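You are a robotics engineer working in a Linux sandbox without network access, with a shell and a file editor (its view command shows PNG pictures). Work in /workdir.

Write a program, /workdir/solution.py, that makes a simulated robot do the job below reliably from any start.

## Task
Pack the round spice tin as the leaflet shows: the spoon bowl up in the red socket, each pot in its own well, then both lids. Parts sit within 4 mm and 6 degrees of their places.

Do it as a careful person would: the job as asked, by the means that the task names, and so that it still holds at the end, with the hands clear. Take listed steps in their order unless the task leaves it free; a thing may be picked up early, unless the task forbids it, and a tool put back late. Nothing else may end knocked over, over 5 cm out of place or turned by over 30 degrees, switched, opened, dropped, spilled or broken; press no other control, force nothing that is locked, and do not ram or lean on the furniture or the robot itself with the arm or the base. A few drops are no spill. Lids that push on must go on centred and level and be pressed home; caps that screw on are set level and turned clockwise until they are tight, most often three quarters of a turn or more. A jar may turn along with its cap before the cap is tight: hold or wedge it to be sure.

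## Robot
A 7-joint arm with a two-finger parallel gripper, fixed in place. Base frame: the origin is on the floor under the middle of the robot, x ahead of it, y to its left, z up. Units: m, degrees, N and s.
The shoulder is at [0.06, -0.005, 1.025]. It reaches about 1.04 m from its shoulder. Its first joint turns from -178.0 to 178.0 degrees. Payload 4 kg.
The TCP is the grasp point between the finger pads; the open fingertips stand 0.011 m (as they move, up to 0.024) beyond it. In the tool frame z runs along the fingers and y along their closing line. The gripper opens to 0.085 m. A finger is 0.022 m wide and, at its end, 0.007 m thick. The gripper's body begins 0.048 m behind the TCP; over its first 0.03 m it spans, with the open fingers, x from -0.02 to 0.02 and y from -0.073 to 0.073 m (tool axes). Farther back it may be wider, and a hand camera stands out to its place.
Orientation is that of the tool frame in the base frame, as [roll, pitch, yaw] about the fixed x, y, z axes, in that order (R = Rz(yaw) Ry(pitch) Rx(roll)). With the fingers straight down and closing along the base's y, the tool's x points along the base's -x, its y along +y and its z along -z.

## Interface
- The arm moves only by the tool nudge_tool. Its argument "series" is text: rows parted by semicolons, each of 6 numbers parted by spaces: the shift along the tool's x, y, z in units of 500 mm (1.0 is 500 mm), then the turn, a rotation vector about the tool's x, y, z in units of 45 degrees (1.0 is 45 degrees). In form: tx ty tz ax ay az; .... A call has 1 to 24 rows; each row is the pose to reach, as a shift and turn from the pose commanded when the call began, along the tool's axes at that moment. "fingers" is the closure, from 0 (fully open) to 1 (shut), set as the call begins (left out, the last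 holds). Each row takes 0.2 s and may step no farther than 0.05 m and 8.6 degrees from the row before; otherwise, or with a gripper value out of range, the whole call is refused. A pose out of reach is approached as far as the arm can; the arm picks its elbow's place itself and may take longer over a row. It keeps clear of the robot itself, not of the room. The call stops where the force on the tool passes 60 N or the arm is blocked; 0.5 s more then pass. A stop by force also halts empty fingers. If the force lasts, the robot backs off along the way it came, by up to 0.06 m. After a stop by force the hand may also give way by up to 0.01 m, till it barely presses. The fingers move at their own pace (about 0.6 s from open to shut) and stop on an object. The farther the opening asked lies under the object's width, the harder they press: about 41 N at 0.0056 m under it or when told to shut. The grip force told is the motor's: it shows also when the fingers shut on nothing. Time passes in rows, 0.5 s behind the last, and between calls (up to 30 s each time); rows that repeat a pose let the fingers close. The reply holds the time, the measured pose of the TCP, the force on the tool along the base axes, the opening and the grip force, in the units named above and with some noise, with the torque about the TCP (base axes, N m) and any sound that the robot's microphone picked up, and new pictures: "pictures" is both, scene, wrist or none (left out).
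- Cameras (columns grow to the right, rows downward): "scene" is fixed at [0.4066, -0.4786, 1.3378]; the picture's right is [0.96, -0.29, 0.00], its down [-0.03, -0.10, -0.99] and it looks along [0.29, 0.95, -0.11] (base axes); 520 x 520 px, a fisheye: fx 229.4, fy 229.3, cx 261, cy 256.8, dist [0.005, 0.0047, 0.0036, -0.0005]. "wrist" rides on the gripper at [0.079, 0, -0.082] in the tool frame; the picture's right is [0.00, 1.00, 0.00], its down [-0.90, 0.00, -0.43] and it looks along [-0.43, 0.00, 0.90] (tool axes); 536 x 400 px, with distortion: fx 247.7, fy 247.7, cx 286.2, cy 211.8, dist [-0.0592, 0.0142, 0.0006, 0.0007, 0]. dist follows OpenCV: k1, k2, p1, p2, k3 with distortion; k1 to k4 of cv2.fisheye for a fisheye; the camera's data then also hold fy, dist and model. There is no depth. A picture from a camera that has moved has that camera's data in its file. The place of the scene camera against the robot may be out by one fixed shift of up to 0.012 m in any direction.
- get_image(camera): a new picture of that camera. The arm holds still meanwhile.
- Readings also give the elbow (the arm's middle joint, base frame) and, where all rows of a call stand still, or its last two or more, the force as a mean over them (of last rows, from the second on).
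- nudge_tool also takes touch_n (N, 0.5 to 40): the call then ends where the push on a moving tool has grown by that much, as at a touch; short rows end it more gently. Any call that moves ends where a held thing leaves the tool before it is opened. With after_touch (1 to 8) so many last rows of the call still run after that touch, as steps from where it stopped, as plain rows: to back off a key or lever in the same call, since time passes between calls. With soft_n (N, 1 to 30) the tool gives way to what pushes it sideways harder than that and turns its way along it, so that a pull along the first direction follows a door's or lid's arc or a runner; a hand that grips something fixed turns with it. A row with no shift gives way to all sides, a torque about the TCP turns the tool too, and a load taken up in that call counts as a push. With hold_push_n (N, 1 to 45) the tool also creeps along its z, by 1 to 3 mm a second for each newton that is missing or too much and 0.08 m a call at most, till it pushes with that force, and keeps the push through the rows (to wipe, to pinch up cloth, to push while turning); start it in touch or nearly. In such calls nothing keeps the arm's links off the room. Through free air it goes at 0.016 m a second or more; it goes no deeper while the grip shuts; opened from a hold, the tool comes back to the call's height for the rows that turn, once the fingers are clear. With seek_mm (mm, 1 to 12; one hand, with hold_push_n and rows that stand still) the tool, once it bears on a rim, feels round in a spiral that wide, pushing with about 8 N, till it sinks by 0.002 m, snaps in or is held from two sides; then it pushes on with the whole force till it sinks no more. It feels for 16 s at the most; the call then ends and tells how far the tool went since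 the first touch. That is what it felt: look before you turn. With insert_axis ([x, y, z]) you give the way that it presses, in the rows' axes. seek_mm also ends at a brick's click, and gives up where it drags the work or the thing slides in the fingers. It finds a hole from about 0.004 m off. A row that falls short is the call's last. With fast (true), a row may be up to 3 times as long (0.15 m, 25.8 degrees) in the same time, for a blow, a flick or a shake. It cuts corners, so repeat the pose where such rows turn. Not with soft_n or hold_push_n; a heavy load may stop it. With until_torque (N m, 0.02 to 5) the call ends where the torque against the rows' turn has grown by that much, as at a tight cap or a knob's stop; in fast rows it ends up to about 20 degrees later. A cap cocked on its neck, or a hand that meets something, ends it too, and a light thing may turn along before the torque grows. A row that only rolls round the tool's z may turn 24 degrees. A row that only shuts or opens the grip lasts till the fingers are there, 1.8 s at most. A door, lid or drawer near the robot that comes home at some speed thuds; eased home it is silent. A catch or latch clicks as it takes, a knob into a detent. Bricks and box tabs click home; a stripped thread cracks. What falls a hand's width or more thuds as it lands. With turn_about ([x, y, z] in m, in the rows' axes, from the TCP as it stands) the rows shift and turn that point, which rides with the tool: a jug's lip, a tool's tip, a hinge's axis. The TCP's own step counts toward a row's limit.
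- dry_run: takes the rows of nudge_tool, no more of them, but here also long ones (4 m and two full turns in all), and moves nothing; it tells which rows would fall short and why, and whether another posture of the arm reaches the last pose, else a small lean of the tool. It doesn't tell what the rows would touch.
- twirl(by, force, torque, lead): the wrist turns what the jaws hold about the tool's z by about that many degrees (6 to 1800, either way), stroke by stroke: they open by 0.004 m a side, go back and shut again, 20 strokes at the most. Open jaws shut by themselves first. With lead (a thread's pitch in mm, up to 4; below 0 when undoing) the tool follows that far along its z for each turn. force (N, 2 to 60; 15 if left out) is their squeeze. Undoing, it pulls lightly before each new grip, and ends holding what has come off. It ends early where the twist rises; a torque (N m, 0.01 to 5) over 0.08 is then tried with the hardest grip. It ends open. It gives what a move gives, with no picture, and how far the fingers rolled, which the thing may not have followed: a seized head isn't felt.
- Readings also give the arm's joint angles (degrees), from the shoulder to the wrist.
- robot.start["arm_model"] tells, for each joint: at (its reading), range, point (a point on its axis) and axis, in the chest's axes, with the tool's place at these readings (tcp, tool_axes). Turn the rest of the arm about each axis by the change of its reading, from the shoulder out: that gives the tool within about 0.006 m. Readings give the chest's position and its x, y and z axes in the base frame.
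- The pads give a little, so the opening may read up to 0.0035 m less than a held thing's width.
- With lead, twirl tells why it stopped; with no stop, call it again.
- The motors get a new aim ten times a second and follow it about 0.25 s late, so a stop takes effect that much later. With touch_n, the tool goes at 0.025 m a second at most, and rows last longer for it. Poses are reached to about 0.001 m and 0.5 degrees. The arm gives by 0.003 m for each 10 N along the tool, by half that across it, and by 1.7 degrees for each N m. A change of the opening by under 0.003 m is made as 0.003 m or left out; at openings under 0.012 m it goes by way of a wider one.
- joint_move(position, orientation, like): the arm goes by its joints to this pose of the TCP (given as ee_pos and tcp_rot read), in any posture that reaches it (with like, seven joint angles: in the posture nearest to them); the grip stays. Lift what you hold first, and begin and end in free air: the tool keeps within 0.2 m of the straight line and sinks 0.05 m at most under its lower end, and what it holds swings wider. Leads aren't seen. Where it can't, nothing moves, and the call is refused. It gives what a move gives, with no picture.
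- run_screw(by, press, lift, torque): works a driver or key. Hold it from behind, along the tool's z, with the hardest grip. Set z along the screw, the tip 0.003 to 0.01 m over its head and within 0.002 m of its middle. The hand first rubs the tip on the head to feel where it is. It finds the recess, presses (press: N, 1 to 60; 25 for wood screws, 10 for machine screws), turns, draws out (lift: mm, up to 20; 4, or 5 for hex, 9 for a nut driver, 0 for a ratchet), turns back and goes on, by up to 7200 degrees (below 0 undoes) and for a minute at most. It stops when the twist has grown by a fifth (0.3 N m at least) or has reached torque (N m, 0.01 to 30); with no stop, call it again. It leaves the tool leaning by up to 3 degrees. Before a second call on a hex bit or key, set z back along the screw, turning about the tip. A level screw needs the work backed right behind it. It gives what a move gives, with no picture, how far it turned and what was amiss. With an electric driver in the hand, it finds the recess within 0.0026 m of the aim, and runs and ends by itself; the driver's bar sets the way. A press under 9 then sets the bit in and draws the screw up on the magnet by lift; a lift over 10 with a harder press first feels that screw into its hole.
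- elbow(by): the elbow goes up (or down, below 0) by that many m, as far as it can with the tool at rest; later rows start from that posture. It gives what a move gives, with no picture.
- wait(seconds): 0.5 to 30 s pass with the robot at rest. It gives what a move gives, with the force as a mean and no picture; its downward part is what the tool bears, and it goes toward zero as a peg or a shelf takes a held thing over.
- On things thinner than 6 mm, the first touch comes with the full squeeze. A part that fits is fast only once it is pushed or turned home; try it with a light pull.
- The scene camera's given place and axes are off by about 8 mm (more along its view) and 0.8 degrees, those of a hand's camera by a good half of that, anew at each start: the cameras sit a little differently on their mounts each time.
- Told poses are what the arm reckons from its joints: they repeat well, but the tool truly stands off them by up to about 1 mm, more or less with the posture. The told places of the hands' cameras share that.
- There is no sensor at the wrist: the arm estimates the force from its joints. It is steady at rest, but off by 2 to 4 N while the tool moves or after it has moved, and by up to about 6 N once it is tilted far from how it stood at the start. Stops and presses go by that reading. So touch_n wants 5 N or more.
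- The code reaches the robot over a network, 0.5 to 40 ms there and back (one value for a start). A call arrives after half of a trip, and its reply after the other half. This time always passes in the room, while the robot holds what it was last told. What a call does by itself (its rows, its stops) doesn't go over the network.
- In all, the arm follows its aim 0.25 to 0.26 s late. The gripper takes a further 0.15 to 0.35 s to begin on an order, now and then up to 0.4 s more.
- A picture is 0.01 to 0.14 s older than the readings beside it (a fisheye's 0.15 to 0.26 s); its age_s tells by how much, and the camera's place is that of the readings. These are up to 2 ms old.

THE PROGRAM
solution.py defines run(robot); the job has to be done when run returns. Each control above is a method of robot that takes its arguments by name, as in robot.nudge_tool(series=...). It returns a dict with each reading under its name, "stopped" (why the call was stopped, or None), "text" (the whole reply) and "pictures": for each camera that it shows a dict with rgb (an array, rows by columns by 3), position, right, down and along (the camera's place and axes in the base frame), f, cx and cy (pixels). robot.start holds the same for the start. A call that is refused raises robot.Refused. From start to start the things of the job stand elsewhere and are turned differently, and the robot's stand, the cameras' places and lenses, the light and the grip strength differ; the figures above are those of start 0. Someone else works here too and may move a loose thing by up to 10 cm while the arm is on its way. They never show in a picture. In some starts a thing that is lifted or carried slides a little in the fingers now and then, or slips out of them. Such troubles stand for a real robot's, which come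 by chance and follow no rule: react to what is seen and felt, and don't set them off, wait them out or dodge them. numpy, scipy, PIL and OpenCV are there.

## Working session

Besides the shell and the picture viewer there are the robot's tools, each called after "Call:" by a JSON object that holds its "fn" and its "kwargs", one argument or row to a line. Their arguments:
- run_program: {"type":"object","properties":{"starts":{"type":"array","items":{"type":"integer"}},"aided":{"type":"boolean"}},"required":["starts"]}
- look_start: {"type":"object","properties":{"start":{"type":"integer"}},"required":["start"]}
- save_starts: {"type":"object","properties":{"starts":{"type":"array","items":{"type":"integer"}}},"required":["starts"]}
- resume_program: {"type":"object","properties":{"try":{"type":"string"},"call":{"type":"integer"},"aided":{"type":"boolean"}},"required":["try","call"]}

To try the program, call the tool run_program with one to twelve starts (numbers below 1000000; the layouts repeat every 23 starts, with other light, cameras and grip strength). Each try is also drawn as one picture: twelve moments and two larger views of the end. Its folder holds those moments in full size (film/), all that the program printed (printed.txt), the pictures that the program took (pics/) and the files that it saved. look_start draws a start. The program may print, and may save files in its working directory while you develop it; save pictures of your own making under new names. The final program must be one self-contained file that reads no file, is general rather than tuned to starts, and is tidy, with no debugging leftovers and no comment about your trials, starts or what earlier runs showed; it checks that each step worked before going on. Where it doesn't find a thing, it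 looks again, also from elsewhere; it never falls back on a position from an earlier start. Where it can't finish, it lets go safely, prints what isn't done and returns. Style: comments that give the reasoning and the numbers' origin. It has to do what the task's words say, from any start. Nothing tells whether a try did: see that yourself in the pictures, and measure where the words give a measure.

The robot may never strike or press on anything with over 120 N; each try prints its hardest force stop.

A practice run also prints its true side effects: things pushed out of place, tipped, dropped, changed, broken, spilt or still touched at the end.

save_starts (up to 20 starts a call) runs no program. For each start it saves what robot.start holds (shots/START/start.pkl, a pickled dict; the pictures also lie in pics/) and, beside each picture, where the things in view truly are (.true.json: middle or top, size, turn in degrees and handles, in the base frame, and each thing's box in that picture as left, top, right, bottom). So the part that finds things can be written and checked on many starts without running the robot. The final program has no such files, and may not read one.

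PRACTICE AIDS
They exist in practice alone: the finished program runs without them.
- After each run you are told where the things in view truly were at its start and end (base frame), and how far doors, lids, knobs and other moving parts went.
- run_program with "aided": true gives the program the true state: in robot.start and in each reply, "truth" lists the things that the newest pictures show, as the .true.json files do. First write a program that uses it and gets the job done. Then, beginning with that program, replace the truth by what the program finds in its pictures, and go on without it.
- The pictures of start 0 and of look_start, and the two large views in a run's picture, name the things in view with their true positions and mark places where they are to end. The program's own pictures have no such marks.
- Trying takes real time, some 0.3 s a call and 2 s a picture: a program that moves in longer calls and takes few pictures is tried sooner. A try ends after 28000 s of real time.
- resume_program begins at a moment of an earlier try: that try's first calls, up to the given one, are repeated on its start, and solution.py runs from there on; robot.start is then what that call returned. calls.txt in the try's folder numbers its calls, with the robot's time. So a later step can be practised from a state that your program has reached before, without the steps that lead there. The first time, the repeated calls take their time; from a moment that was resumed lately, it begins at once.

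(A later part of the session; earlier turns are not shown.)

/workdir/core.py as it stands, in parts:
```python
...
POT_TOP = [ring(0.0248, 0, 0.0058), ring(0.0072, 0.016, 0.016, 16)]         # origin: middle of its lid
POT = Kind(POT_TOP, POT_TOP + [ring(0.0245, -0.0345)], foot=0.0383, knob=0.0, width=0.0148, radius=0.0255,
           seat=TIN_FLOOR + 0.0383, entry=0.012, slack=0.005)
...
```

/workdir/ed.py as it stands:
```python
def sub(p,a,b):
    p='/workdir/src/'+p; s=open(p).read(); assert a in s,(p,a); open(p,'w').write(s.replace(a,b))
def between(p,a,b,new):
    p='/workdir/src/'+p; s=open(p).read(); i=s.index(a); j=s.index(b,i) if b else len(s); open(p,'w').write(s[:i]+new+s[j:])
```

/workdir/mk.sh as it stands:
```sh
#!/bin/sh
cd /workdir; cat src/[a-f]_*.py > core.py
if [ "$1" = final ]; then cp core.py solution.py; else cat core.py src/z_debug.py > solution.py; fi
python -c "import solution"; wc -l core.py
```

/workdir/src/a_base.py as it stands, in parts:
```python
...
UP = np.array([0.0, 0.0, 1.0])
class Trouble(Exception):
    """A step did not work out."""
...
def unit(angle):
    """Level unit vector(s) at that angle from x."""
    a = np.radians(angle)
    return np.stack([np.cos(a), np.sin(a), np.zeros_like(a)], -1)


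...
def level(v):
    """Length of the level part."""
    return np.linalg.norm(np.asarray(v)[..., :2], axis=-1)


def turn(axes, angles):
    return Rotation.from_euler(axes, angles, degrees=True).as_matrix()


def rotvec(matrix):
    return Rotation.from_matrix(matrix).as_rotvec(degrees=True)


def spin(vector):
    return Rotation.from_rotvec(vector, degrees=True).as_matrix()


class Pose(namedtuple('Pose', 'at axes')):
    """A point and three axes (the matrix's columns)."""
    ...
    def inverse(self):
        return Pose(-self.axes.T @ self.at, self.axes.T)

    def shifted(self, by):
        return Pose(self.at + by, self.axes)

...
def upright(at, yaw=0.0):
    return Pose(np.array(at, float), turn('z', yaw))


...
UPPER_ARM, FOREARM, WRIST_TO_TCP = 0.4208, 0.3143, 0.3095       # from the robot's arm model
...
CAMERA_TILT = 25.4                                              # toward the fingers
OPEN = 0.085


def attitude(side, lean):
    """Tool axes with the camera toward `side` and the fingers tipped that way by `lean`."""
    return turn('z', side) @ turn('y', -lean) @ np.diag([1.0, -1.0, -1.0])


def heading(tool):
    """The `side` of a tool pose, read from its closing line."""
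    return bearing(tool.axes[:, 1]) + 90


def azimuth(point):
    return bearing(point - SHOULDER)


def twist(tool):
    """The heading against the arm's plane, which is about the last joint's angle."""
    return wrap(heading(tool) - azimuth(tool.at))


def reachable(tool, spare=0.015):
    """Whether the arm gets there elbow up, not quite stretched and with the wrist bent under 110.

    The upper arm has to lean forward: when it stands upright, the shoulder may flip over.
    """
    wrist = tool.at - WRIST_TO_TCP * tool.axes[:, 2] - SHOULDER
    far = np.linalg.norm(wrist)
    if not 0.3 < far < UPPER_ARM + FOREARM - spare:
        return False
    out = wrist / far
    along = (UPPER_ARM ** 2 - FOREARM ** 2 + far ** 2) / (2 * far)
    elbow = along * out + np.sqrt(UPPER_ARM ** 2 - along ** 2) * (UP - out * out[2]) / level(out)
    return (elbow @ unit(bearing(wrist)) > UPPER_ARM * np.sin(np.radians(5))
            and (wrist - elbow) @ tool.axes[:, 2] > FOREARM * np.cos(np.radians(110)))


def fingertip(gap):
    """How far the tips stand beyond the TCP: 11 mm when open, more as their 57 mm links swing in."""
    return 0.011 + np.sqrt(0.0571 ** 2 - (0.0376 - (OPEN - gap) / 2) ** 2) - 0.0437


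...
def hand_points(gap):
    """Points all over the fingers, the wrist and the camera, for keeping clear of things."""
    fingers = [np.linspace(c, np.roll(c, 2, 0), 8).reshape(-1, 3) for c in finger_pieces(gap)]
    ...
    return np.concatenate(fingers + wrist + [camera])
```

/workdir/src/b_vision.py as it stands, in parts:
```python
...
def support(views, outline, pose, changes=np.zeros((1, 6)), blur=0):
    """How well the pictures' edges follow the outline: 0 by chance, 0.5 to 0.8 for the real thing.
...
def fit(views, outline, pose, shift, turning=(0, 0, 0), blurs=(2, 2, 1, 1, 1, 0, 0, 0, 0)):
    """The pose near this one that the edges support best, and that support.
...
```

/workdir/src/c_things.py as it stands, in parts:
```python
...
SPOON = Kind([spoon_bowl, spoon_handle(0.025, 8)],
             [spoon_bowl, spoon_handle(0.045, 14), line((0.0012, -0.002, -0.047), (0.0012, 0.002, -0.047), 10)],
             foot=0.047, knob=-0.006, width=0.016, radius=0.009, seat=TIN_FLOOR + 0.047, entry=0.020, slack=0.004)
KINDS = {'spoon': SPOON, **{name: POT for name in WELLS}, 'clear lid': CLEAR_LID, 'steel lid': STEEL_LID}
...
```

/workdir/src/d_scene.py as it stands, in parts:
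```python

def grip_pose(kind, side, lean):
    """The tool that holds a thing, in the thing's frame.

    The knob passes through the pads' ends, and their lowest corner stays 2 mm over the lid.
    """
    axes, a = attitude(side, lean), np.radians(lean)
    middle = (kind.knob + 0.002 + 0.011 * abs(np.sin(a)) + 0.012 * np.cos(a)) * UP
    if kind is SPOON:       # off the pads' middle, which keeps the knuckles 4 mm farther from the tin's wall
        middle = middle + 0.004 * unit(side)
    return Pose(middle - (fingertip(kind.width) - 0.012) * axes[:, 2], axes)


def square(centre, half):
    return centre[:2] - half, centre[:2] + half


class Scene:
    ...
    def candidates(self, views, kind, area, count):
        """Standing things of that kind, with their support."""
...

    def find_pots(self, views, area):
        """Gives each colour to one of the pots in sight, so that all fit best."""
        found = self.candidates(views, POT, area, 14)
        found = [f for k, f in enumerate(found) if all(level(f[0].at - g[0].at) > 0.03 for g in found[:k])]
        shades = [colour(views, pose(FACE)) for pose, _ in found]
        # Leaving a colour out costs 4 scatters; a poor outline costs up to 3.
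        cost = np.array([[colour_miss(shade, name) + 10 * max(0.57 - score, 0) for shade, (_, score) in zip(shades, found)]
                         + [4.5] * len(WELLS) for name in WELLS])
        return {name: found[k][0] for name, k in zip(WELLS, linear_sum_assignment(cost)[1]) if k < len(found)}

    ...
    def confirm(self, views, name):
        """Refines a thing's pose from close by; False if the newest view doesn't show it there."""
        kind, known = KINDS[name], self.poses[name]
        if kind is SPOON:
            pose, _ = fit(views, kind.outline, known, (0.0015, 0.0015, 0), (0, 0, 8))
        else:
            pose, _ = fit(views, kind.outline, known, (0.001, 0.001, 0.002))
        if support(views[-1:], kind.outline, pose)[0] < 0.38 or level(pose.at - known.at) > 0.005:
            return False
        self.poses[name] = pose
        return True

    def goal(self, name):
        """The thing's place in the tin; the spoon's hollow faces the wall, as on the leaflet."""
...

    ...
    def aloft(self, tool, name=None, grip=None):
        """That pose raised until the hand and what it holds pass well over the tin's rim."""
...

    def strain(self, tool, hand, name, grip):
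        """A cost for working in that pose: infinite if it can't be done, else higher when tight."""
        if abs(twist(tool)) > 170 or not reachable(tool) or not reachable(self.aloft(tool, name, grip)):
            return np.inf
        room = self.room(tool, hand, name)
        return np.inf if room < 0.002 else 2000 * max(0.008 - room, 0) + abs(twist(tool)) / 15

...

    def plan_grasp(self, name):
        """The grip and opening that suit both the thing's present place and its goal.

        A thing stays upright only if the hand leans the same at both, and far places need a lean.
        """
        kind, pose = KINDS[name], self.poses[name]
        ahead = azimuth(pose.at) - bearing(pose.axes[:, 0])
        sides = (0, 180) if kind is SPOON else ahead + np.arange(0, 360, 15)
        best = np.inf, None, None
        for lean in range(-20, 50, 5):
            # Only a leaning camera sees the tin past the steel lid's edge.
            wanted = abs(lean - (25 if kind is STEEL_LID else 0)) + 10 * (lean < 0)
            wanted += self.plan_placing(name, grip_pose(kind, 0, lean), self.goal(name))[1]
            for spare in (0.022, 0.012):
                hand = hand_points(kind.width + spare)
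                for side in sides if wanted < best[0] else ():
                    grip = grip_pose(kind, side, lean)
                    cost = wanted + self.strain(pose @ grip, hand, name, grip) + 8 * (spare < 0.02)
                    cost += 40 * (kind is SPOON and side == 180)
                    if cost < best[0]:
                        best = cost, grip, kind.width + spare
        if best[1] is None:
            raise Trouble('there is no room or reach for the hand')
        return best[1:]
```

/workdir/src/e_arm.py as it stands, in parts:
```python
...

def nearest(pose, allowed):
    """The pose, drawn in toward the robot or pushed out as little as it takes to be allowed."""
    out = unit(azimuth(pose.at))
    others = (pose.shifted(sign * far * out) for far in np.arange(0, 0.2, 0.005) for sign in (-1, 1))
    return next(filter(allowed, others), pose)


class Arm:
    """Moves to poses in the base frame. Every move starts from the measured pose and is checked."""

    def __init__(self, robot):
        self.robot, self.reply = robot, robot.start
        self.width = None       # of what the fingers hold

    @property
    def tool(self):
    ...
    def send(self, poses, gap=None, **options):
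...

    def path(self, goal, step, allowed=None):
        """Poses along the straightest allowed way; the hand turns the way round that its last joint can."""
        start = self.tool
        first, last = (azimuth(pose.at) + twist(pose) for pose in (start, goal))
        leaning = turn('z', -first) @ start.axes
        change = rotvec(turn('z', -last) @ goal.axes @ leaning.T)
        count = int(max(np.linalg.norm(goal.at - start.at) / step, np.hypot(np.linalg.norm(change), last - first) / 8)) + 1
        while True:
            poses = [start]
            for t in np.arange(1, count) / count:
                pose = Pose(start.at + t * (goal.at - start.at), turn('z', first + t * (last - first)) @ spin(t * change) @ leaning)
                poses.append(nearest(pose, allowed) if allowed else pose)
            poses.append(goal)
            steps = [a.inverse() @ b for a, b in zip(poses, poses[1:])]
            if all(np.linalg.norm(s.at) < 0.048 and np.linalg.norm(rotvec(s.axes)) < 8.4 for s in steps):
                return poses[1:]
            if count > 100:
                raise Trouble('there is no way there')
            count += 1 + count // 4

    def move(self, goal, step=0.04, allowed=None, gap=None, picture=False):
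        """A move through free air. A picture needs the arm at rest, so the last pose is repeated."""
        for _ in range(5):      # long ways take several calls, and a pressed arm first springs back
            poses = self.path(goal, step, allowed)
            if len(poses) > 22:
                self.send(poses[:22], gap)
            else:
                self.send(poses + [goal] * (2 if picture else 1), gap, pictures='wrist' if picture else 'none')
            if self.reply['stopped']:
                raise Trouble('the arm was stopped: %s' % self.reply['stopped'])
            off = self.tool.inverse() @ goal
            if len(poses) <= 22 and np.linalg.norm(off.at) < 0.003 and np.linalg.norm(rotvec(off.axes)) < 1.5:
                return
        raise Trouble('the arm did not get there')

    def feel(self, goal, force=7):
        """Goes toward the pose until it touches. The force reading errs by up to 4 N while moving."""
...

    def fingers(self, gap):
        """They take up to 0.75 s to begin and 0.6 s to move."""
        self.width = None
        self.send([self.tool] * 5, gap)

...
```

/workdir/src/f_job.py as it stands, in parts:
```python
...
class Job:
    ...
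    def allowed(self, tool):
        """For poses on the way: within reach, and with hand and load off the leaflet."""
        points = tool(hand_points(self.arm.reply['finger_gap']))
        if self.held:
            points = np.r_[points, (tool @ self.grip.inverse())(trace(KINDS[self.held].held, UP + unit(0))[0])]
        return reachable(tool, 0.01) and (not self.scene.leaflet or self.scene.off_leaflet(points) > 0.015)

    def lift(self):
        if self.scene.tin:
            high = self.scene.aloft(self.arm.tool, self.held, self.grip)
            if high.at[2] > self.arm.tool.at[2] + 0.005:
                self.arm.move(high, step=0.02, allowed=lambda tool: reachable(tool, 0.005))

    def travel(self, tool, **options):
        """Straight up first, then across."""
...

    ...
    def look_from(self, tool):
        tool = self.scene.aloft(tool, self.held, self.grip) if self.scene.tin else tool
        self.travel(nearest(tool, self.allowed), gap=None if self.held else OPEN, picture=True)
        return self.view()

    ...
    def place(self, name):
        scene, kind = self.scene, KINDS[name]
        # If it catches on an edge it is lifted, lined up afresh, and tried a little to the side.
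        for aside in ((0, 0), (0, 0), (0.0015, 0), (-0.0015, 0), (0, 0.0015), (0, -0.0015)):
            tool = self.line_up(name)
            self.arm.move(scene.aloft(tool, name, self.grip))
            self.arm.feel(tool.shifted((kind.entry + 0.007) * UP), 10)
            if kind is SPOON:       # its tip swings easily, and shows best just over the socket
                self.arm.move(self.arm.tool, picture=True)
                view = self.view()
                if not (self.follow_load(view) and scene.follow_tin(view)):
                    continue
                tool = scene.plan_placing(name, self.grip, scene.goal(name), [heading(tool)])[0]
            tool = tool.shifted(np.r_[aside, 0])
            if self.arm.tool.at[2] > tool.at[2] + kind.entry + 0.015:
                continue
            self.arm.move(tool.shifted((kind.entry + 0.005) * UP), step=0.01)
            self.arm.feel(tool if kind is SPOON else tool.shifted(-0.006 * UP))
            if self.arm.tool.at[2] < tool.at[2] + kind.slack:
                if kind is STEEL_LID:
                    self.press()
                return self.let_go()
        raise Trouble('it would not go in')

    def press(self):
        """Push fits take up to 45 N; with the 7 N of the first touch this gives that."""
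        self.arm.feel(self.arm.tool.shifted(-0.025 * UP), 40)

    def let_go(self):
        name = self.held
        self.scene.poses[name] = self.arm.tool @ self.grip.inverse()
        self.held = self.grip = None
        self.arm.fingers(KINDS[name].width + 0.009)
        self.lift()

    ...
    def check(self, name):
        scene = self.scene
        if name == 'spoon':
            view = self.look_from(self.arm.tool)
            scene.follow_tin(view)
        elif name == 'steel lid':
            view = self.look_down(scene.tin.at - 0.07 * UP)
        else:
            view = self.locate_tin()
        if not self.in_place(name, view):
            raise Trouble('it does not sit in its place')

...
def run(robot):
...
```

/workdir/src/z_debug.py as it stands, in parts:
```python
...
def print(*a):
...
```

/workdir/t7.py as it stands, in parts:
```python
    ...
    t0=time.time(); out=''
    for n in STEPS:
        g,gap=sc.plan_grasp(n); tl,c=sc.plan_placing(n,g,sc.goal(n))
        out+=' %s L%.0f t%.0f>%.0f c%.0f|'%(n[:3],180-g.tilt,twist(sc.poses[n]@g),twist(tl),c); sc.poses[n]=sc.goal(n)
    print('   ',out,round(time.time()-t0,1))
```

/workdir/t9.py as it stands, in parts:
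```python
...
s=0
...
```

```bash
cd /workdir && python - <<'E'
from ed import *
between('c_things.py','def grip_pose(','\n\ndef square' if False else None,'') if 0 else None
import subprocess
print(subprocess.run('grep -n "def grip_pose" src/*.py',shell=True,capture_output=True,text=True).stdout)
between('d_scene.py','def grip_pose(','def square(','''def grip_pose(kind, side, lean):
    """The tool that holds a thing, in the thing's frame."""
    axes, a = attitude(side, lean), np.radians(lean)
    if kind is SPOON:       # by the pads' corner, which keeps the knuckles farther from the tin's wall
        return Pose(-axes @ (-0.0045, 0, fingertip(kind.width) - 0.0045), axes)
    # The knob passes through the pads' last 24 mm, and their lowest corner stays 2 mm over the lid.
    middle = (kind.knob + 0.002 + 0.011 * abs(np.sin(a)) + 0.012 * np.cos(a)) * UP
    return Pose(middle - (fingertip(kind.width) - 0.012) * axes[:, 2], axes)


''')
between('d_scene.py','    def strain(','    def plan_grasp(','''    def strain(self, tool, hand, name, grip, least):
        """A cost for working in that pose, which rises as room or reach get tight."""
        if abs(twist(tool)) > 170 or not reachable(tool):
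            return np.inf
        high = self.aloft(tool, name, grip)
        room, drawn_in = self.room(tool, hand, name), level(nearest(high, reachable).at - high.at)
        if room < least or drawn_in > 0.025:
            return np.inf
        return 2000 * max(0.008 - room, 0) + 1500 * drawn_in + abs(twist(tool)) / 15

    def plan_placing(self, name, grip, goal, sides=range(0, 360, 15), least=0.0005):
        """The cheapest tool pose that puts the held thing at the goal, and its cost."""
        hand = hand_points(KINDS[name].width + RELEASE)
        if name == 'spoon':
            # Pushed onto the socket's floor it would swivel, so it is let go just over it; higher
            # only if the knuckles need that. The socket is 25 mm deep and guides it from there.
            for drop in np.arange(0.0015, 0.012, 0.001):
                tool = (goal @ grip).shifted(drop * UP)
                cost = self.strain(tool, hand, name, grip, least) + 8000 * drop
                if cost < np.inf:
                    break
            return tool, cost
        tools = [goal @ upright((0, 0, 0), side - heading(goal @ grip)) @ grip for side in sides]    # it is round
        costs = [self.strain(tool, hand, name, grip, least) for tool in tools]
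        return tools[int(np.argmin(costs))], min(costs)

''')
sub('d_scene.py',"self.plan_placing(name, grip_pose(kind, 0, lean), self.goal(name))[1]","self.plan_placing(name, grip_pose(kind, 0, lean), self.goal(name), least=0.002)[1]")
sub('d_scene.py',"self.strain(pose @ grip, hand, name, grip) +","self.strain(pose @ grip, hand, name, grip, 0.002) +")
between('e_arm.py','def nearest(','class Arm:','')
sub('a_base.py','def fingertip(','''def nearest(tool, allowed):
    """That pose, drawn in toward the robot or pushed out as little as it takes to be allowed."""
    out = unit(azimuth(tool.at))
    others = (tool.shifted(sign * far * out) for far in np.arange(0, 0.2, 0.005) for sign in (-1, 1))
    return next(filter(allowed, others), tool)


def fingertip(''')
sub('a_base.py','OPEN = 0.085\n','OPEN = 0.085\nRELEASE = 0.007                                                 # how much wider than a thing they open to let go\n')
sub('f_job.py',"KINDS[name].width + 0.009","KINDS[name].width + RELEASE")
between('e_arm.py','    def path(','    def move(','''    def path(self, goal, step, allowed=lambda tool: True):
        """Poses along the straightest allowed way; the hand turns the way round that its last joint can."""
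        start = self.tool
        first, last = (azimuth(pose.at) + twist(pose) for pose in (start, goal))
        leaning = turn('z', -first) @ start.axes
        change = rotvec(turn('z', -last) @ goal.axes @ leaning.T)
        count = int(max(np.linalg.norm(goal.at - start.at) / step, np.hypot(np.linalg.norm(change), last - first) / 8)) + 1
        while count < 120:
            poses = [nearest(Pose(start.at + t * (goal.at - start.at),
                                  turn('z', first + t * (last - first)) @ spin(t * change) @ leaning), allowed)
                     for t in np.arange(1, count + 1) / count]
            steps = [a.inverse() @ b for a, b in zip([start] + poses, poses)]
            if all(np.linalg.norm(s.at) < 0.048 and np.linalg.norm(rotvec(s.axes)) < 8.4 for s in steps):
                return poses
            count += 1 + count // 4
        raise Trouble('there is no way there')

''')
sub('e_arm.py',"def move(self, goal, step=0.04, allowed=None,","def move(self, goal, step=0.04, allowed=lambda tool: True,")
sub('e_arm.py',"poses + [goal] * (2 if picture else 1)","poses + poses[-1:] * (2 if picture else 1)")
sub('e_arm.py',"off = self.tool.inverse() @ goal","off = self.tool.inverse() @ poses[-1]")
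sub('f_job.py',"self.travel(nearest(tool, self.allowed), gap","self.travel(tool, gap")
sub('f_job.py',"allowed=lambda tool: reachable(tool, 0.005))","allowed=reachable)")
sub('f_job.py',"self.arm.move(scene.aloft(tool, name, self.grip))","self.arm.move(scene.aloft(tool, name, self.grip), allowed=reachable)")
sub('f_job.py',"return reachable(tool, 0.01) and","return reachable(tool) and")
sub('a_base.py',"def reachable(tool, spare=0.015):","def reachable(tool):")
sub('a_base.py',"UPPER_ARM + FOREARM - spare","UPPER_ARM + FOREARM - 0.013")
between('f_job.py','    def press(','    def let_go(','')
sub('f_job.py',"self.press()","self.arm.press()")
sub('e_arm.py','    def fingers(','''    def press(self):
        """Push fits take up to 45 N. The arm gives about 1 mm a newton, which is taken back afterwards."""
        if not self.feel(self.tool.shifted(-0.045 * UP), 40):
            self.send([self.tool.shifted(0.045 * UP)] * 2)

    def fingers(''')
E
./mk.sh; python t9.py; sed -i 's/for n in STEPS:$/for n in [n for n in STEPS if n in sc.poses]:/; s/L%.0f t/L%.0f d%.0f t/; s/180-g.tilt,/np.degrees(np.arcsin(g.axes[2,0])),1000*((tl@g.inverse()).at-sc.goal(n).at)[2],/' t7.py; python t7.py
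```

```text
src/d_scene.py:3:def grip_pose(kind, side, lean):

1064 core.py
Pose(at=array([0.57, 0.12, 0.87]), axes=array([[-1., -0.,  0.],
       [ 0., -1.,  0.],
       [ 0.,  0.,  1.]])) Pose(at=array([ 0.62, -0.03,  0.84]), axes=array([[ 1.,  0.,  0.],
       [-0.,  1.,  0.],
       [ 0.,  0.,  1.]])) Pose(at=array([0.68, 0.34, 0.78]), axes=array([[ 1.,  0.,  0.],
       [-0.,  1.,  0.],
       [ 0.,  0.,  1.]]))
-20 place [0.5  0.12 0.86] 26.136861813517505 -16.376451159834886 True True 0.0013 | pick [ 0.63 -0.03  0.86] 2.0979685916024664 True False 0.0215
-15 place [0.5  0.12 0.86] 25.790466782217052 -16.430502278216494 True True 0.0015 | pick [ 0.63 -0.03  0.86] 2.1036399525779927 True True 0.0201
-10 place [0.5  0.12 0.86] 25.334736286191934 -16.487472989745328 True True 0.0017 | pick [ 0.62 -0.03  0.86] 2.109611449929446 True True 0.0186
-5 place [0.5  0.12 0.86] 24.773182616300463 -16.546980717710596 True True 0.0020 | pick [ 0.62 -0.03  0.86] 2.115842093594779 True True 0.0171
0 place [0.49 0.12 0.86] 28.09425949305996 -16.608616999807822 True True 0.0002 | pick [ 0.62 -0.03  0.86] 2.1222883299967634 True True 0.0155
5 place [0.49 0.12 0.87] 83.21047716941209 -16.671949171358335 True True 0.0008 | pick [ 0.62 -0.03  0.86] 2.1289042501447284 True True 0.0139
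10 place [0.49 0.12 0.87] 108.00194614635228 -16.736522430972116 True True 0.0007 | pick [ 0.62 -0.03  0.86] 2.135641833980344 True True 0.0122
15 place [0.49 0.12 0.87] inf -16.801862317261566 True True 0.0000 | pick [ 0.62 -0.03  0.86] 2.142451232854455 True True 0.0105
20 place [0.49 0.12 0.87] inf -16.867477617499958 True True 0.0000 | pick [ 0.61 -0.03  0.86] 2.1492810912711207 True True 0.0090
25 place [0.49 0.12 0.87] inf -16.932863719488495 True True 0.0000 | pick [ 0.61 -0.03  0.86] 2.1560789081276823 True True 0.0079
0 True True yaw -90.0 -90.0 board 0.7880 leaf [0.12 0.2 ] errs [1.9, 1.5, 1.3, 1.4, 1.0, 1.4, 1.1, 1.8, 1.1, 1.4] 2.3
     spo L-5 d1 t2>-17 c25| red L0 d0 t0>-40 c3| yel L0 d0 t0>14 c1| whi L0 d0 t0>1 c0| bro L5 d0 t0>-98 c7| gre L0 d0 t0>69 c5| ora L0 d0 t0>18 c1| bla L0 d0 t15>-49 c3| cle L10 d0 t0>1 c0| ste L25 d0 t0>1 c0| 4.9
1 True True yaw -94.1 -94.0 board 0.7884 leaf [0.12 0.2 ] errs [0.2, 0.9, 0.1, 0.4, 0.4, 0.1, 0.7, 0.5, 0.5, 0.6] 2.3
     spo L0 d1 t6>-14 c28| red L0 d0 t0>-35 c5| yel L0 d0 t0>20 c4| whi L10 d0 t0>7 c0| bro L15 d0 t0>-78 c5| gre L0 d0 t-15>76 c7| ora L0 d0 t0>24 c4| bla L0 d0 t0>-43 c5| cle L15 d0 t0>7 c0| ste L25 d0 t-0>7 c0| 4.9
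2 True True yaw 86.4 86.0 board 0.7887 leaf [0.12 0.2 ] errs [1.0, 1.7, 1.1, 1.3, 1.6, 1.4, 1.4, None, 1.4, 0.8] 2.2
     spo L-5 d1 t-3>157 c34| red L0 d0 t0>-59 c6| yel L0 d0 t0>7 c2| whi L0 d0 t0>7 c0| bro L10 d0 t0>46 c3| gre L0 d0 t45>73 c7| ora L0 d0 t0>7 c2| cle L15 d0 t0>7 c0| ste L25 d0 t0>7 c0| 4.2
3 True True yaw 2.8 3.0 board 0.7886 leaf [0.12 0.2 ] errs [1.4, 0.9, 1.1, 1.5, 1.9, 1.3, 1.3, 2.9, 1.4, 1.5] 2.5
     spo L-5 d1 t-2>81 c29| red L0 d0 t0>37 c4| yel L0 d0 t0>-86 c7| whi L10 d0 t0>-4 c0| bro L15 d0 t0>-3 c0| gre L0 d0 t0>-21 c3| ora L5 d0 t0>-73 c5| bla L0 d0 t0>45 c4| cle L20 d0 t0>-4 c0| ste L25 d0 t0>-4 c0| 5.0
4 True True yaw -90.1 -90.0 board 0.7868 leaf [0.12 0.2 ] errs [1.0, 1.6, 0.8, 0.8, 0.5, 1.0, 0.8, 1.5, 1.1, 0.6] 2.3
     spo L0 d1 t10>-3 c27| red L0 d0 t0>-30 c2| yel L0 d0 t0>25 c2| whi L5 d0 t0>-3 c0| bro L10 d0 t0>-72 c5| gre L0 d0 t0>82 c5| ora L0 d0 t0>30 c2| bla L0 d0 t30>-36 c2| cle L10 d0 t0>-3 c0| ste L25 d0 t0>-3 c0| 4.9
5 True True yaw -90.0 -90.0 board 0.7874 leaf [0.12 0.2 ] errs [1.6, 1.5, 1.2, 1.0, 0.9, 1.2, 1.2, 1.4, 1.0, 1.2] 2.3
     spo L-5 d1 t2>-15 c25| red L0 d0 t0>-39 c3| yel L0 d0 t0>15 c1| whi L5 d0 t0>2 c0| bro L10 d0 t0>-82 c5| gre L0 d0 t0>71 c5| ora L0 d0 t0>19 c1| bla L0 d0 t15>-48 c3| cle L15 d0 t0>2 c0| ste L25 d0 t0>2 c0| 5.1
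6 True True yaw -90.1 -90.0 board 0.7894 leaf [0.12 0.2 ] errs [0.8, 0.6, 0.7, 0.3, 0.6, 0.4, 0.2, 0.8, 0.2, 1.3] 2.3
     spo L0 d1 t11>-3 c27| red L0 d0 t0>-30 c2| yel L10 d0 t0>10 c1| whi L5 d0 t0>-3 c0| bro L10 d0 t0>-72 c5| gre L0 d0 t0>82 c5| ora L0 d0 t0>30 c2| bla L0 d0 t30>-36 c2| cle L10 d0 t0>-3 c0| ste L25 d0 t0>-3 c0| 5.0
8 True True yaw -90.0 -90.0 board 0.7886 leaf [0.12 0.2 ] errs [0.9, 1.5, 1.4, 1.3, 2.1, 1.9, 1.3, 2.3, 1.9, 0.7] 2.4
     spo L-5 d1 t-2>-20 c25| red L0 d0 t0>-44 c3| yel L10 d0 t0>-4 c0| whi L10 d0 t0>-3 c0| bro L15 d0 t-0>-87 c6| gre L0 d0 t0>67 c4| ora L5 d0 t0>14 c5| bla L0 d0 t15>-53 c4| cle L25 d0 t0>-3 c0| ste L25 d0 t0>-3 c0| 5.2
9 True True yaw -89.9 -90.0 board 0.7892 leaf [0.12 0.2 ] errs [2.1, 1.9, 1.8, 2.4, 2.3, 2.2, 2.2, 2.0, 2.7, 1.9] 2.4
     spo L-5 d1 t-3>-22 c25| red L0 d0 t0>-45 c3| yel L0 d0 t0>9 c1| whi L0 d0 t0>-5 c0| bro L10 d0 t0>-88 c6| gre L0 d0 t0>65 c4| ora L0 d0 t0>12 c1| bla L0 d0 t0>-55 c4| cle L15 d0 t0>-5 c0| ste L25 d0 t0>-5 c0| 5.5
11 True True yaw -89.9 -90.0 board 0.7876 leaf [0.12 0.2 ] errs [3.2, 1.9, 2.2, 2.2, 2.0, 1.7, 1.5, 1.4, 1.3, 2.7] 2.3
     spo L-5 d1 t3>-13 c25| red L0 d0 t0>-38 c3| yel L0 d0 t0>16 c1| whi L15 d0 t0>3 c0| bro L20 d0 t0>-82 c5| gre L0 d0 t0>73 c5| ora L5 d0 t0>20 c5| bla L0 d0 t15>-46 c3| cle L20 d0 t0>3 c0| ste L25 d0 t0>3 c0| 5.1
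16 True True yaw -89.9 -90.0 board 0.7897 leaf [0.12 0.2 ] errs [1.6, 2.1, 1.9, 1.5, 2.3, 1.6, 1.4, 2.7, 2.1, 1.3] 2.6
     spo L-5 d1 t-8>-28 c26| red L0 d0 t0>-50 c3| yel L0 d0 t0>5 c0| whi L5 d0 t-15>6 c0| bro L5 d0 t0>-108 c7| gre L0 d0 t0>60 c4| ora L0 d0 t0>6 c0| bla L0 d0 t0>-60 c4| cle L20 d0 t0>6 c0| ste L25 d0 t-0>6 c0| 5.9
```

```bash
cd /workdir && python - <<'E'
from ed import *
sub('d_scene.py',"self.goal(name), least=0.002)","self.goal(name), least=0.0012)")
sub('d_scene.py',"""        found = self.candidates(views, POT, area, 14)
""","""        found = [(pose, score) for pose, score in self.candidates(views, POT, area, 14)
                 if level(pose.at - self.tin.at) > 0.1 or support(views, POT_TOP[1:], pose)[0] > 0.35]
""")
sub('f_job.py',"""        elif name == 'steel lid':
            view""","""        elif name in ('clear lid', 'steel lid'):
            view""")
sub('d_scene.py',"pose, _ = fit(views, kind.outline, known, (0.0015, 0.0015, 0), (0, 0, 8))","pose, _ = fit(views, kind.outline, known, (0.0015, 0.0015, 0), (0, 0, 2))")
sub('d_scene.py',"< 0.38 or","< (0.3 if kind is SPOON else 0.38) or")
E
./mk.sh
```

```text
1065 core.py
```

Call:
{"fn": "run_program", "kwargs": {
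  "starts": [1,3,4,6,8,10,11,12,13,14,15,16],
  "aided": true
}}

```text
start 1: the program ran to its end; ended at 347 s after 166 calls; force stops 0; side effects: none; picture: runs/014_start1/film.png
truly, at the start (base frame, m): round spice tin middle [0.624, 0.078, 0.832], turned -94.0 degrees; white spice pot middle [0.742, 0.229, 0.816], turned -90.0 degrees; yellow spice pot middle [0.632, -0.12, 0.816], turned 96.0 degrees; red spice pot middle [0.598, 0.306, 0.816], turned -90.0 degrees; green spice pot middle [0.594, 0.229, 0.816], turned -90.0 degrees; brown spice pot middle [0.738, 0.306, 0.816], turned -90.0 degrees; black spice pot middle [0.668, 0.224, 0.816], turned -90.0 degrees; orange spice pot middle [0.668, 0.301, 0.816], turned -90.0 degrees; brass spice spoon middle [0.718, -0.079, 0.822], turned -90.0 degrees; clear inner lid middle [0.668, 0.454, 0.798], turned -90.0 degrees; steel tin lid middle [0.668, -0.321, 0.807], turned 74.0 degrees
truly, at the end (base frame, m): round spice tin middle [0.624, 0.078, 0.832], turned -94.0 degrees; steel tin lid middle [0.624, 0.077, 0.885], turned 117.0 degrees; long blue board middle [0.668, 0.094, 0.784], turned -90.0 degrees; spoon rest middle [0.718, -0.078, 0.8], turned -90.0 degrees; foil sachet middle [0.909, 0.009, 0.784], turned -99.0 degrees; spice leaflet middle [0.88, 0.29, 0.913], turned -90.0 degrees; teaspoon middle [0.895, -0.11, 0.787], turned -8.0 degrees
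truly, parts that move: dial turns from 0 (shut) to 355 (open) degrees: 0 at the start, 0 to 0 on the way, 0 at the end; kettle lid turns from 0 (shut) to 82 (open) degrees: -0 at the start, -0 to -0 on the way, -0 at the end
[166] The tin is packed and closed.

start 3: the program ran to its end; ended at 348 s after 164 calls; force stops 0; side effects: none; picture: runs/014_start3/film.png
truly, at the start (base frame, m): round spice tin middle [0.573, 0.175, 0.832], turned 3.0 degrees; white spice pot middle [0.692, 0.329, 0.816], turned -90.0 degrees; yellow spice pot middle [0.528, 0.02, 0.816], turned -95.0 degrees; red spice pot middle [0.548, 0.406, 0.816], turned -90.0 degrees; green spice pot middle [0.544, 0.329, 0.816], turned -90.0 degrees; brown spice pot middle [0.688, 0.406, 0.816], turned -90.0 degrees; black spice pot middle [0.618, 0.324, 0.816], turned -90.0 degrees; orange spice pot middle [0.618, 0.401, 0.816], turned -90.0 degrees; brass spice spoon middle [0.668, 0.021, 0.822], turned -90.0 degrees; clear inner lid middle [0.618, 0.554, 0.798], turned -90.0 degrees; steel tin lid middle [0.603, -0.206, 0.807], turned 106.0 degrees; spoon rest middle [0.668, 0.022, 0.8], turned -90.0 degrees
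truly, at the end (base frame, m): round spice tin middle [0.573, 0.175, 0.832], turned 3.0 degrees; steel tin lid middle [0.573, 0.176, 0.885], turned 140.0 degrees; long blue board middle [0.618, 0.194, 0.784], turned -90.0 degrees; spoon rest middle [0.668, 0.022, 0.8], turned -90.0 degrees; foil sachet middle [0.859, 0.11, 0.784], turned -99.0 degrees; spice leaflet middle [0.83, 0.39, 0.913], turned -90.0 degrees; teaspoon middle [0.845, -0.01, 0.787], turned -8.0 degrees
truly, parts that move: kettle switch turns from 0 (shut) to 14 (open) degrees: -0 at the start, -0 to -0 on the way, -0 at the end; kettle lid turns from 0 (shut) to 82 (open) degrees: -0 at the start, -0 to -0 on the way, -0 at the end; dial turns from 0 (shut) to 355 (open) degrees: 0 at the start, 0 to 0 on the way, 0 at the end
[164] The tin is packed and closed.

start 4: the program ran to its end; ended at 366 s after 173 calls; force stops 0; side effects: none; picture: runs/014_start4/film.png
truly, at the start (base frame, m): round spice tin middle [0.668, 0.024, 0.832], turned -90.0 degrees; white spice pot middle [0.742, 0.179, 0.816], turned -90.0 degrees; yellow spice pot middle [0.568, -0.119, 0.816], turned 16.0 degrees; red spice pot middle [0.598, 0.256, 0.816], turned -90.0 degrees; green spice pot middle [0.594, 0.179, 0.816], turned -90.0 degrees; brown spice pot middle [0.738, 0.256, 0.816], turned -90.0 degrees; black spice pot middle [0.668, 0.174, 0.816], turned -90.0 degrees; orange spice pot middle [0.668, 0.251, 0.816], turned -90.0 degrees; brass spice spoon middle [0.718, -0.129, 0.822], turned -90.0 degrees; clear inner lid middle [0.668, 0.404, 0.798], turned -90.0 degrees; steel tin lid middle [0.644, -0.339, 0.807], turned -71.0 degrees; spoon rest middle [0.718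, -0.128, 0.8], turned -90.0 degrees; long blue board middle [0.668, 0.044, 0.784], turned -90.0 degrees
truly, at the end (base frame, m): round spice tin middle [0.668, 0.024, 0.832], turned -90.0 degrees; steel tin lid middle [0.667, 0.024, 0.885], turned -36.0 degrees; long blue board middle [0.668, 0.044, 0.784], turned -90.0 degrees; spoon rest middle [0.718, -0.128, 0.8], turned -90.0 degrees; foil sachet middle [0.909, -0.041, 0.784], turned -99.0 degrees; spice leaflet middle [0.88, 0.24, 0.913], turned -90.0 degrees; teaspoon middle [0.895, -0.16, 0.787], turned -8.0 degrees
truly, parts that move: kettle lid turns from 0 (shut) to 82 (open) degrees: -0 at the start, -0 to -0 on the way, -0 at the end; dial turns from 0 (shut) to 355 (open) degrees: 0 at the start, 0 to 0 on the way, 0 at the end
[51] yellow: it slipped out of the fingers
[173] The tin is packed and closed.

start 6: the program ran to its end; ended at 363 s after 173 calls; force stops 0; side effects: none; picture: runs/014_start6/film.png
truly, at the start (base frame, m): round spice tin middle [0.668, 0.024, 0.832], turned -90.0 degrees; white spice pot middle [0.742, 0.179, 0.816], turned -90.0 degrees; yellow spice pot middle [0.769, -0.159, 0.816], turned -84.0 degrees; red spice pot middle [0.598, 0.256, 0.816], turned -90.0 degrees; green spice pot middle [0.594, 0.179, 0.816], turned -90.0 degrees; brown spice pot middle [0.738, 0.256, 0.816], turned -90.0 degrees; black spice pot middle [0.668, 0.174, 0.816], turned -90.0 degrees; orange spice pot middle [0.668, 0.251, 0.816], turned -90.0 degrees; brass spice spoon middle [0.718, -0.129, 0.822], turned -90.0 degrees; clear inner lid middle [0.668, 0.404, 0.798], turned -90.0 degrees; steel tin lid middle [0.67, -0.341, 0.807],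 turned -10.0 degrees; long blue board middle [0.668, 0.044, 0.784], turned -90.0 degrees
truly, at the end (base frame, m): round spice tin middle [0.668, 0.024, 0.832], turned -90.0 degrees; steel tin lid middle [0.668, 0.025, 0.885], turned 18.0 degrees; long blue board middle [0.668, 0.044, 0.784], turned -90.0 degrees; spoon rest middle [0.718, -0.128, 0.8], turned -90.0 degrees; spice leaflet middle [0.88, 0.24, 0.913], turned -90.0 degrees; teaspoon middle [0.895, -0.16, 0.787], turned -8.0 degrees
truly, parts that move: dial turns from 0 (shut) to 355 (open) degrees: 0 at the start, 0 to 0 on the way, 0 at the end; kettle lid turns from 0 (shut) to 82 (open) degrees: -0 at the start, -0 to -0 on the way, -0 at the end
[155] steel lid: it slipped out of the fingers
[173] The tin is packed and closed.

start 8: the program ran to its end; ended at 360 s after 171 calls; force stops 0; side effects: none; picture: runs/014_start8/film.png
truly, at the start (base frame, m): round spice tin middle [0.618, 0.174, 0.832], turned -90.0 degrees; white spice pot middle [0.692, 0.329, 0.816], turned -90.0 degrees; yellow spice pot middle [0.77, 0.082, 0.807], turned 97.0 degrees; red spice pot middle [0.548, 0.406, 0.816], turned -90.0 degrees; green spice pot middle [0.544, 0.329, 0.816], turned -90.0 degrees; brown spice pot middle [0.688, 0.406, 0.816], turned -90.0 degrees; black spice pot middle [0.618, 0.324, 0.816], turned -90.0 degrees; orange spice pot middle [0.618, 0.401, 0.816], turned -90.0 degrees; clear inner lid middle [0.594, 0.601, 0.798], turned -7.0 degrees; steel tin lid middle [0.645, -0.176, 0.807], turned -2.0 degrees
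truly, at the end (base frame, m): round spice tin middle [0.618, 0.174, 0.832], turned -90.0 degrees; steel tin lid middle [0.618, 0.173, 0.885], turned 29.0 degrees; long blue board middle [0.618, 0.194, 0.784], turned -90.0 degrees; spoon rest middle [0.668, 0.022, 0.8], turned -90.0 degrees; foil sachet middle [0.859, 0.11, 0.784], turned -99.0 degrees; spice leaflet middle [0.83, 0.39, 0.913], turned -90.0 degrees; teaspoon middle [0.845, -0.01, 0.787], turned -8.0 degrees
truly, parts that move: kettle lid turns from 0 (shut) to 82 (open) degrees: -0 at the start, -0 to -0 on the way, -0 at the end; dial turns from 0 (shut) to 355 (open) degrees: 0 at the start, 0 to 0 on the way, 0 at the end
[32] red: it was not where it had been seen
[171] The tin is packed and closed.

start 10: the program ran to its end; ended at 352 s after 164 calls; force stops 0; side effects: none; picture: runs/014_start10/film.png
truly, at the start (base frame, m): round spice tin middle [0.568, 0.024, 0.832], turned -90.0 degrees; white spice pot middle [0.642, 0.179, 0.816], turned -90.0 degrees; yellow spice pot middle [0.48, -0.146, 0.816], turned -106.0 degrees; red spice pot middle [0.498, 0.256, 0.816], turned -90.0 degrees; green spice pot middle [0.494, 0.179, 0.816], turned -90.0 degrees; brown spice pot middle [0.638, 0.256, 0.816], turned -90.0 degrees; black spice pot middle [0.568, 0.174, 0.816], turned -90.0 degrees; orange spice pot middle [0.568, 0.251, 0.816], turned -90.0 degrees; brass spice spoon middle [0.618, -0.129, 0.822], turned -90.0 degrees; clear inner lid middle [0.54, 0.446, 0.798], turned 104.0 degrees; steel tin lid middle [0.586, -0.326, 0.807], turned 7.0 degrees; long blue board middle [0.568, 0.044, 0.784], turned -90.0 degrees; spoon rest middle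 [0.618, -0.128, 0.8], turned -90.0 degrees; spice leaflet middle [0.78, 0.24, 0.913], turned -90.0 degrees
truly, at the end (base frame, m): round spice tin middle [0.568, 0.024, 0.832], turned -90.0 degrees; steel tin lid middle [0.568, 0.024, 0.885], turned 38.0 degrees; long blue board middle [0.568, 0.044, 0.784], turned -90.0 degrees; spoon rest middle [0.618, -0.128, 0.8], turned -90.0 degrees; spice leaflet middle [0.78, 0.24, 0.913], turned -90.0 degrees; teaspoon middle [0.795, -0.16, 0.787], turned -8.0 degrees
truly, parts that move: kettle lid turns from 0 (shut) to 82 (open) degrees: -0 at the start, -0 to -0 on the way, -0 at the end; dial turns from 0 (shut) to 355 (open) degrees: 0 at the start, 0 to 0 on the way, 0 at the end
[164] The tin is packed and closed.

start 11: the program ran to its end; ended at 348 s after 165 calls; force stops 0; side effects: none; picture: runs/014_start11/film.png
truly, at the start (base frame, m): round spice tin middle [0.668, 0.124, 0.832], turned -90.0 degrees; white spice pot middle [0.742, 0.279, 0.816], turned -90.0 degrees; yellow spice pot middle [0.587, -0.005, 0.816], turned 111.0 degrees; red spice pot middle [0.598, 0.356, 0.816], turned -90.0 degrees; green spice pot middle [0.594, 0.279, 0.816], turned -90.0 degrees; brown spice pot middle [0.738, 0.356, 0.816], turned -90.0 degrees; black spice pot middle [0.668, 0.274, 0.816], turned -90.0 degrees; orange spice pot middle [0.668, 0.351, 0.816], turned -90.0 degrees; brass spice spoon middle [0.718, -0.029, 0.822], turned -90.0 degrees; clear inner lid middle [0.623, 0.541, 0.798], turned -52.0 degrees; steel tin lid middle [0.663, -0.274, 0.807], turned -148.0 degrees; long blue board middle [0.668, 0.144, 0.784], turned -90.0 degrees; spoon rest middle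 [0.718, -0.028, 0.8], turned -90.0 degrees
truly, at the end (base frame, m): round spice tin middle [0.668, 0.124, 0.832], turned -90.0 degrees; steel tin lid middle [0.669, 0.123, 0.885], turned -109.0 degrees; long blue board middle [0.668, 0.144, 0.784], turned -90.0 degrees; spoon rest middle [0.718, -0.028, 0.8], turned -90.0 degrees; foil sachet middle [0.909, 0.059, 0.784], turned -99.0 degrees; spice leaflet middle [0.88, 0.34, 0.913], turned -90.0 degrees; teaspoon middle [0.895, -0.06, 0.787], turned -8.0 degrees
truly, parts that move: kettle lid turns from 0 (shut) to 82 (open) degrees: -0 at the start, -0 to -0 on the way, -0 at the end; dial turns from 0 (shut) to 355 (open) degrees: 0 at the start, 0 to 0 on the way, 0 at the end
[165] The tin is packed and closed.

start 12: the program ran to its end; ended at 356 s after 168 calls; force stops 0; side effects: none; picture: runs/014_start12/film.png
truly, at the start (base frame, m): round spice tin middle [0.668, 0.074, 0.832], turned -90.0 degrees; white spice pot middle [0.742, 0.229, 0.816], turned -90.0 degrees; yellow spice pot middle [0.618, -0.078, 0.816], turned -90.0 degrees; red spice pot middle [0.598, 0.306, 0.816], turned -90.0 degrees; green spice pot middle [0.569, 0.221, 0.816], turned 49.0 degrees; brown spice pot middle [0.738, 0.306, 0.816], turned -90.0 degrees; black spice pot middle [0.668, 0.224, 0.816], turned -90.0 degrees; orange spice pot middle [0.668, 0.301, 0.816], turned -90.0 degrees; clear inner lid middle [0.619, 0.495, 0.798], turned 163.0 degrees; steel tin lid middle [0.657, -0.288, 0.807], turned -43.0 degrees
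truly, at the end (base frame, m): round spice tin middle [0.668, 0.074, 0.832], turned -90.0 degrees; steel tin lid middle [0.668, 0.075, 0.885], turned -18.0 degrees; long blue board middle [0.668, 0.094, 0.784], turned -90.0 degrees; spoon rest middle [0.718, -0.078, 0.8], turned -90.0 degrees; foil sachet middle [0.909, 0.009, 0.784], turned -99.0 degrees; spice leaflet middle [0.88, 0.29, 0.913], turned -90.0 degrees; teaspoon middle [0.895, -0.11, 0.787], turned -8.0 degrees
truly, parts that move: kettle lid turns from 0 (shut) to 82 (open) degrees: -0 at the start, -0 to -0 on the way, -0 at the end; dial turns from 0 (shut) to 355 (open) degrees: 0 at the start, 0 to 0 on the way, 0 at the end
[168] The tin is packed and closed.

start 13: the program ran to its end; ended at 349 s after 164 calls; force stops 0; side effects: none; picture: runs/014_start13/film.png
truly, at the start (base frame, m): round spice tin middle [0.568, 0.224, 0.832], turned -90.0 degrees; white spice pot middle [0.642, 0.379, 0.816], turned -90.0 degrees; yellow spice pot middle [0.673, 0.087, 0.816], turned 7.0 degrees; red spice pot middle [0.471, 0.454, 0.816], turned 60.0 degrees; green spice pot middle [0.47, 0.365, 0.816], turned -176.0 degrees; brown spice pot middle [0.638, 0.456, 0.816], turned -90.0 degrees; black spice pot middle [0.568, 0.374, 0.816], turned -90.0 degrees; orange spice pot middle [0.568, 0.451, 0.816], turned -90.0 degrees; brass spice spoon middle [0.618, 0.071, 0.822], turned -90.0 degrees; clear inner lid middle [0.568, 0.604, 0.798], turned -90.0 degrees; steel tin lid middle [0.529, -0.095, 0.807], turned 129.0 degrees
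truly, at the end (base frame, m): round spice tin middle [0.568, 0.224, 0.832], turned -90.0 degrees; steel tin lid middle [0.567, 0.224, 0.885], turned 170.0 degrees; long blue board middle [0.568, 0.244, 0.784], turned -90.0 degrees; spoon rest middle [0.618, 0.072, 0.8], turned -90.0 degrees; foil sachet middle [0.809, 0.16, 0.784], turned -99.0 degrees; spice leaflet middle [0.78, 0.44, 0.913], turned -90.0 degrees; teaspoon middle [0.795, 0.04, 0.787], turned -8.0 degrees; sponge middle [0.78, -0.11, 0.796]
truly, parts that move: kettle lid turns from 0 (shut) to 82 (open) degrees: -0 at the start, -0 to -0 on the way, -0 at the end; dial turns from 0 (shut) to 355 (open) degrees: 0 at the start, 0 to 0 on the way, 0 at the end
[164] The tin is packed and closed.

start 14: the program ran to its end; ended at 348 s after 165 calls; force stops 0; side effects: none; picture: runs/014_start14/film.png
truly, at the start (base frame, m): round spice tin middle [0.618, 0.124, 0.832], turned -90.0 degrees; white spice pot middle [0.692, 0.279, 0.816], turned -90.0 degrees; yellow spice pot middle [0.659, -0.088, 0.816], turned -5.0 degrees; red spice pot middle [0.548, 0.356, 0.816], turned -90.0 degrees; green spice pot middle [0.511, 0.283, 0.816], turned 85.0 degrees; brown spice pot middle [0.688, 0.356, 0.816], turned -90.0 degrees; black spice pot middle [0.618, 0.274, 0.816], turned -90.0 degrees; orange spice pot middle [0.618, 0.351, 0.816], turned -90.0 degrees; clear inner lid middle [0.572, 0.554, 0.798], turned 33.0 degrees; steel tin lid middle [0.613, -0.283, 0.807], turned 61.0 degrees; long blue board middle [0.618, 0.144, 0.784], turned -90.0 degrees
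truly, at the end (base frame, m): round spice tin middle [0.618, 0.124, 0.832], turned -90.0 degrees; steel tin lid middle [0.619, 0.124, 0.885], turned 103.0 degrees; long blue board middle [0.618, 0.144, 0.784], turned -90.0 degrees; spoon rest middle [0.668, -0.028, 0.8], turned -90.0 degrees; foil sachet middle [0.859, 0.06, 0.784], turned -99.0 degrees; spice leaflet middle [0.83, 0.34, 0.913], turned -90.0 degrees; teaspoon middle [0.845, -0.06, 0.787], turned -8.0 degrees; sponge middle [0.83, -0.21, 0.796]
truly, parts that move: kettle switch turns from 0 (shut) to 14 (open) degrees: -0 at the start, -0 to -0 on the way, -0 at the end; dial turns from 0 (shut) to 355 (open) degrees: 0 at the start, 0 to 0 on the way, 0 at the end; kettle lid turns from 0 (shut) to 82 (open) degrees: -0 at the start, -0 to -0 on the way, -0 at the end
[165] The tin is packed and closed.

start 15: the program ran to its end; ended at 353 s after 164 calls; force stops 0; side effects: none; picture: runs/014_start15/film.png
truly, at the start (base frame, m): round spice tin middle [0.618, 0.074, 0.832], turned -90.0 degrees; white spice pot middle [0.692, 0.229, 0.816], turned -90.0 degrees; yellow spice pot middle [0.568, -0.078, 0.816], turned -90.0 degrees; red spice pot middle [0.535, 0.347, 0.816], turned -174.0 degrees; green spice pot middle [0.544, 0.229, 0.816], turned -90.0 degrees; brown spice pot middle [0.688, 0.306, 0.816], turned -90.0 degrees; black spice pot middle [0.618, 0.224, 0.816], turned -90.0 degrees; orange spice pot middle [0.618, 0.301, 0.816], turned -90.0 degrees; brass spice spoon middle [0.668, -0.079, 0.822], turned -90.0 degrees; clear inner lid middle [0.589, 0.493, 0.798], turned -97.0 degrees; steel tin lid middle [0.618, -0.251, 0.807], turned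 -90.0 degrees; spoon rest middle [0.668, -0.078, 0.8], turned -90.0 degrees; long blue board middle [0.618, 0.094, 0.784], turned -90.0 degrees
truly, at the end (base frame, m): round spice tin middle [0.618, 0.074, 0.832], turned -90.0 degrees; steel tin lid middle [0.617, 0.074, 0.885], turned -51.0 degrees; long blue board middle [0.618, 0.094, 0.784], turned -90.0 degrees; spoon rest middle [0.668, -0.078, 0.8], turned -90.0 degrees; spice leaflet middle [0.83, 0.29, 0.913], turned -90.0 degrees; teaspoon middle [0.845, -0.11, 0.787], turned -8.0 degrees; sponge middle [0.83, -0.26, 0.796]
truly, parts that move: dial turns from 0 (shut) to 355 (open) degrees: 0 at the start, 0 to 0 on the way, 0 at the end; kettle lid turns from 0 (shut) to 82 (open) degrees: -0 at the start, -0 to -0 on the way, -0 at the end
[164] The tin is packed and closed.

start 16: the program ran to its end; ended at 368 s after 176 calls; force stops 0; side effects: none; picture: runs/014_start16/film.png
truly, at the start (base frame, m): round spice tin middle [0.568, 0.224, 0.832], turned -90.0 degrees; white spice pot middle [0.716, 0.175, 0.807], turned -38.0 degrees; yellow spice pot middle [0.709, 0.051, 0.809], turned 77.0 degrees; red spice pot middle [0.498, 0.456, 0.816], turned -90.0 degrees; green spice pot middle [0.467, 0.377, 0.816], turned -103.0 degrees; brown spice pot middle [0.625, 0.414, 0.816], turned 78.0 degrees; black spice pot middle [0.568, 0.374, 0.816], turned -90.0 degrees; orange spice pot middle [0.568, 0.451, 0.816], turned -90.0 degrees; brass spice spoon middle [0.618, 0.071, 0.822], turned -90.0 degrees; clear inner lid middle [0.568, 0.604, 0.798], turned -90.0 degrees; steel tin lid middle [0.557, -0.153, 0.807], turned 112.0 degrees
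truly, at the end (base frame, m): round spice tin middle [0.568, 0.224, 0.832], turned -90.0 degrees; steel tin lid middle [0.569, 0.225, 0.885], turned 154.0 degrees; long blue board middle [0.568, 0.244, 0.784], turned -90.0 degrees; spoon rest middle [0.618, 0.072, 0.8], turned -90.0 degrees; foil sachet middle [0.809, 0.16, 0.784], turned -99.0 degrees; spice leaflet middle [0.78, 0.44, 0.913], turned -90.0 degrees; teaspoon middle [0.795, 0.04, 0.787], turned -8.0 degrees; sponge middle [0.78, -0.11, 0.796]
truly, parts that move: kettle switch turns from 0 (shut) to 14 (open) degrees: -0 at the start, -0 to -0 on the way, -0 at the end; dial turns from 0 (shut) to 355 (open) degrees: 0 at the start, 0 to 0 on the way, 0 at the end
[176] The tin is packed and closed.
```

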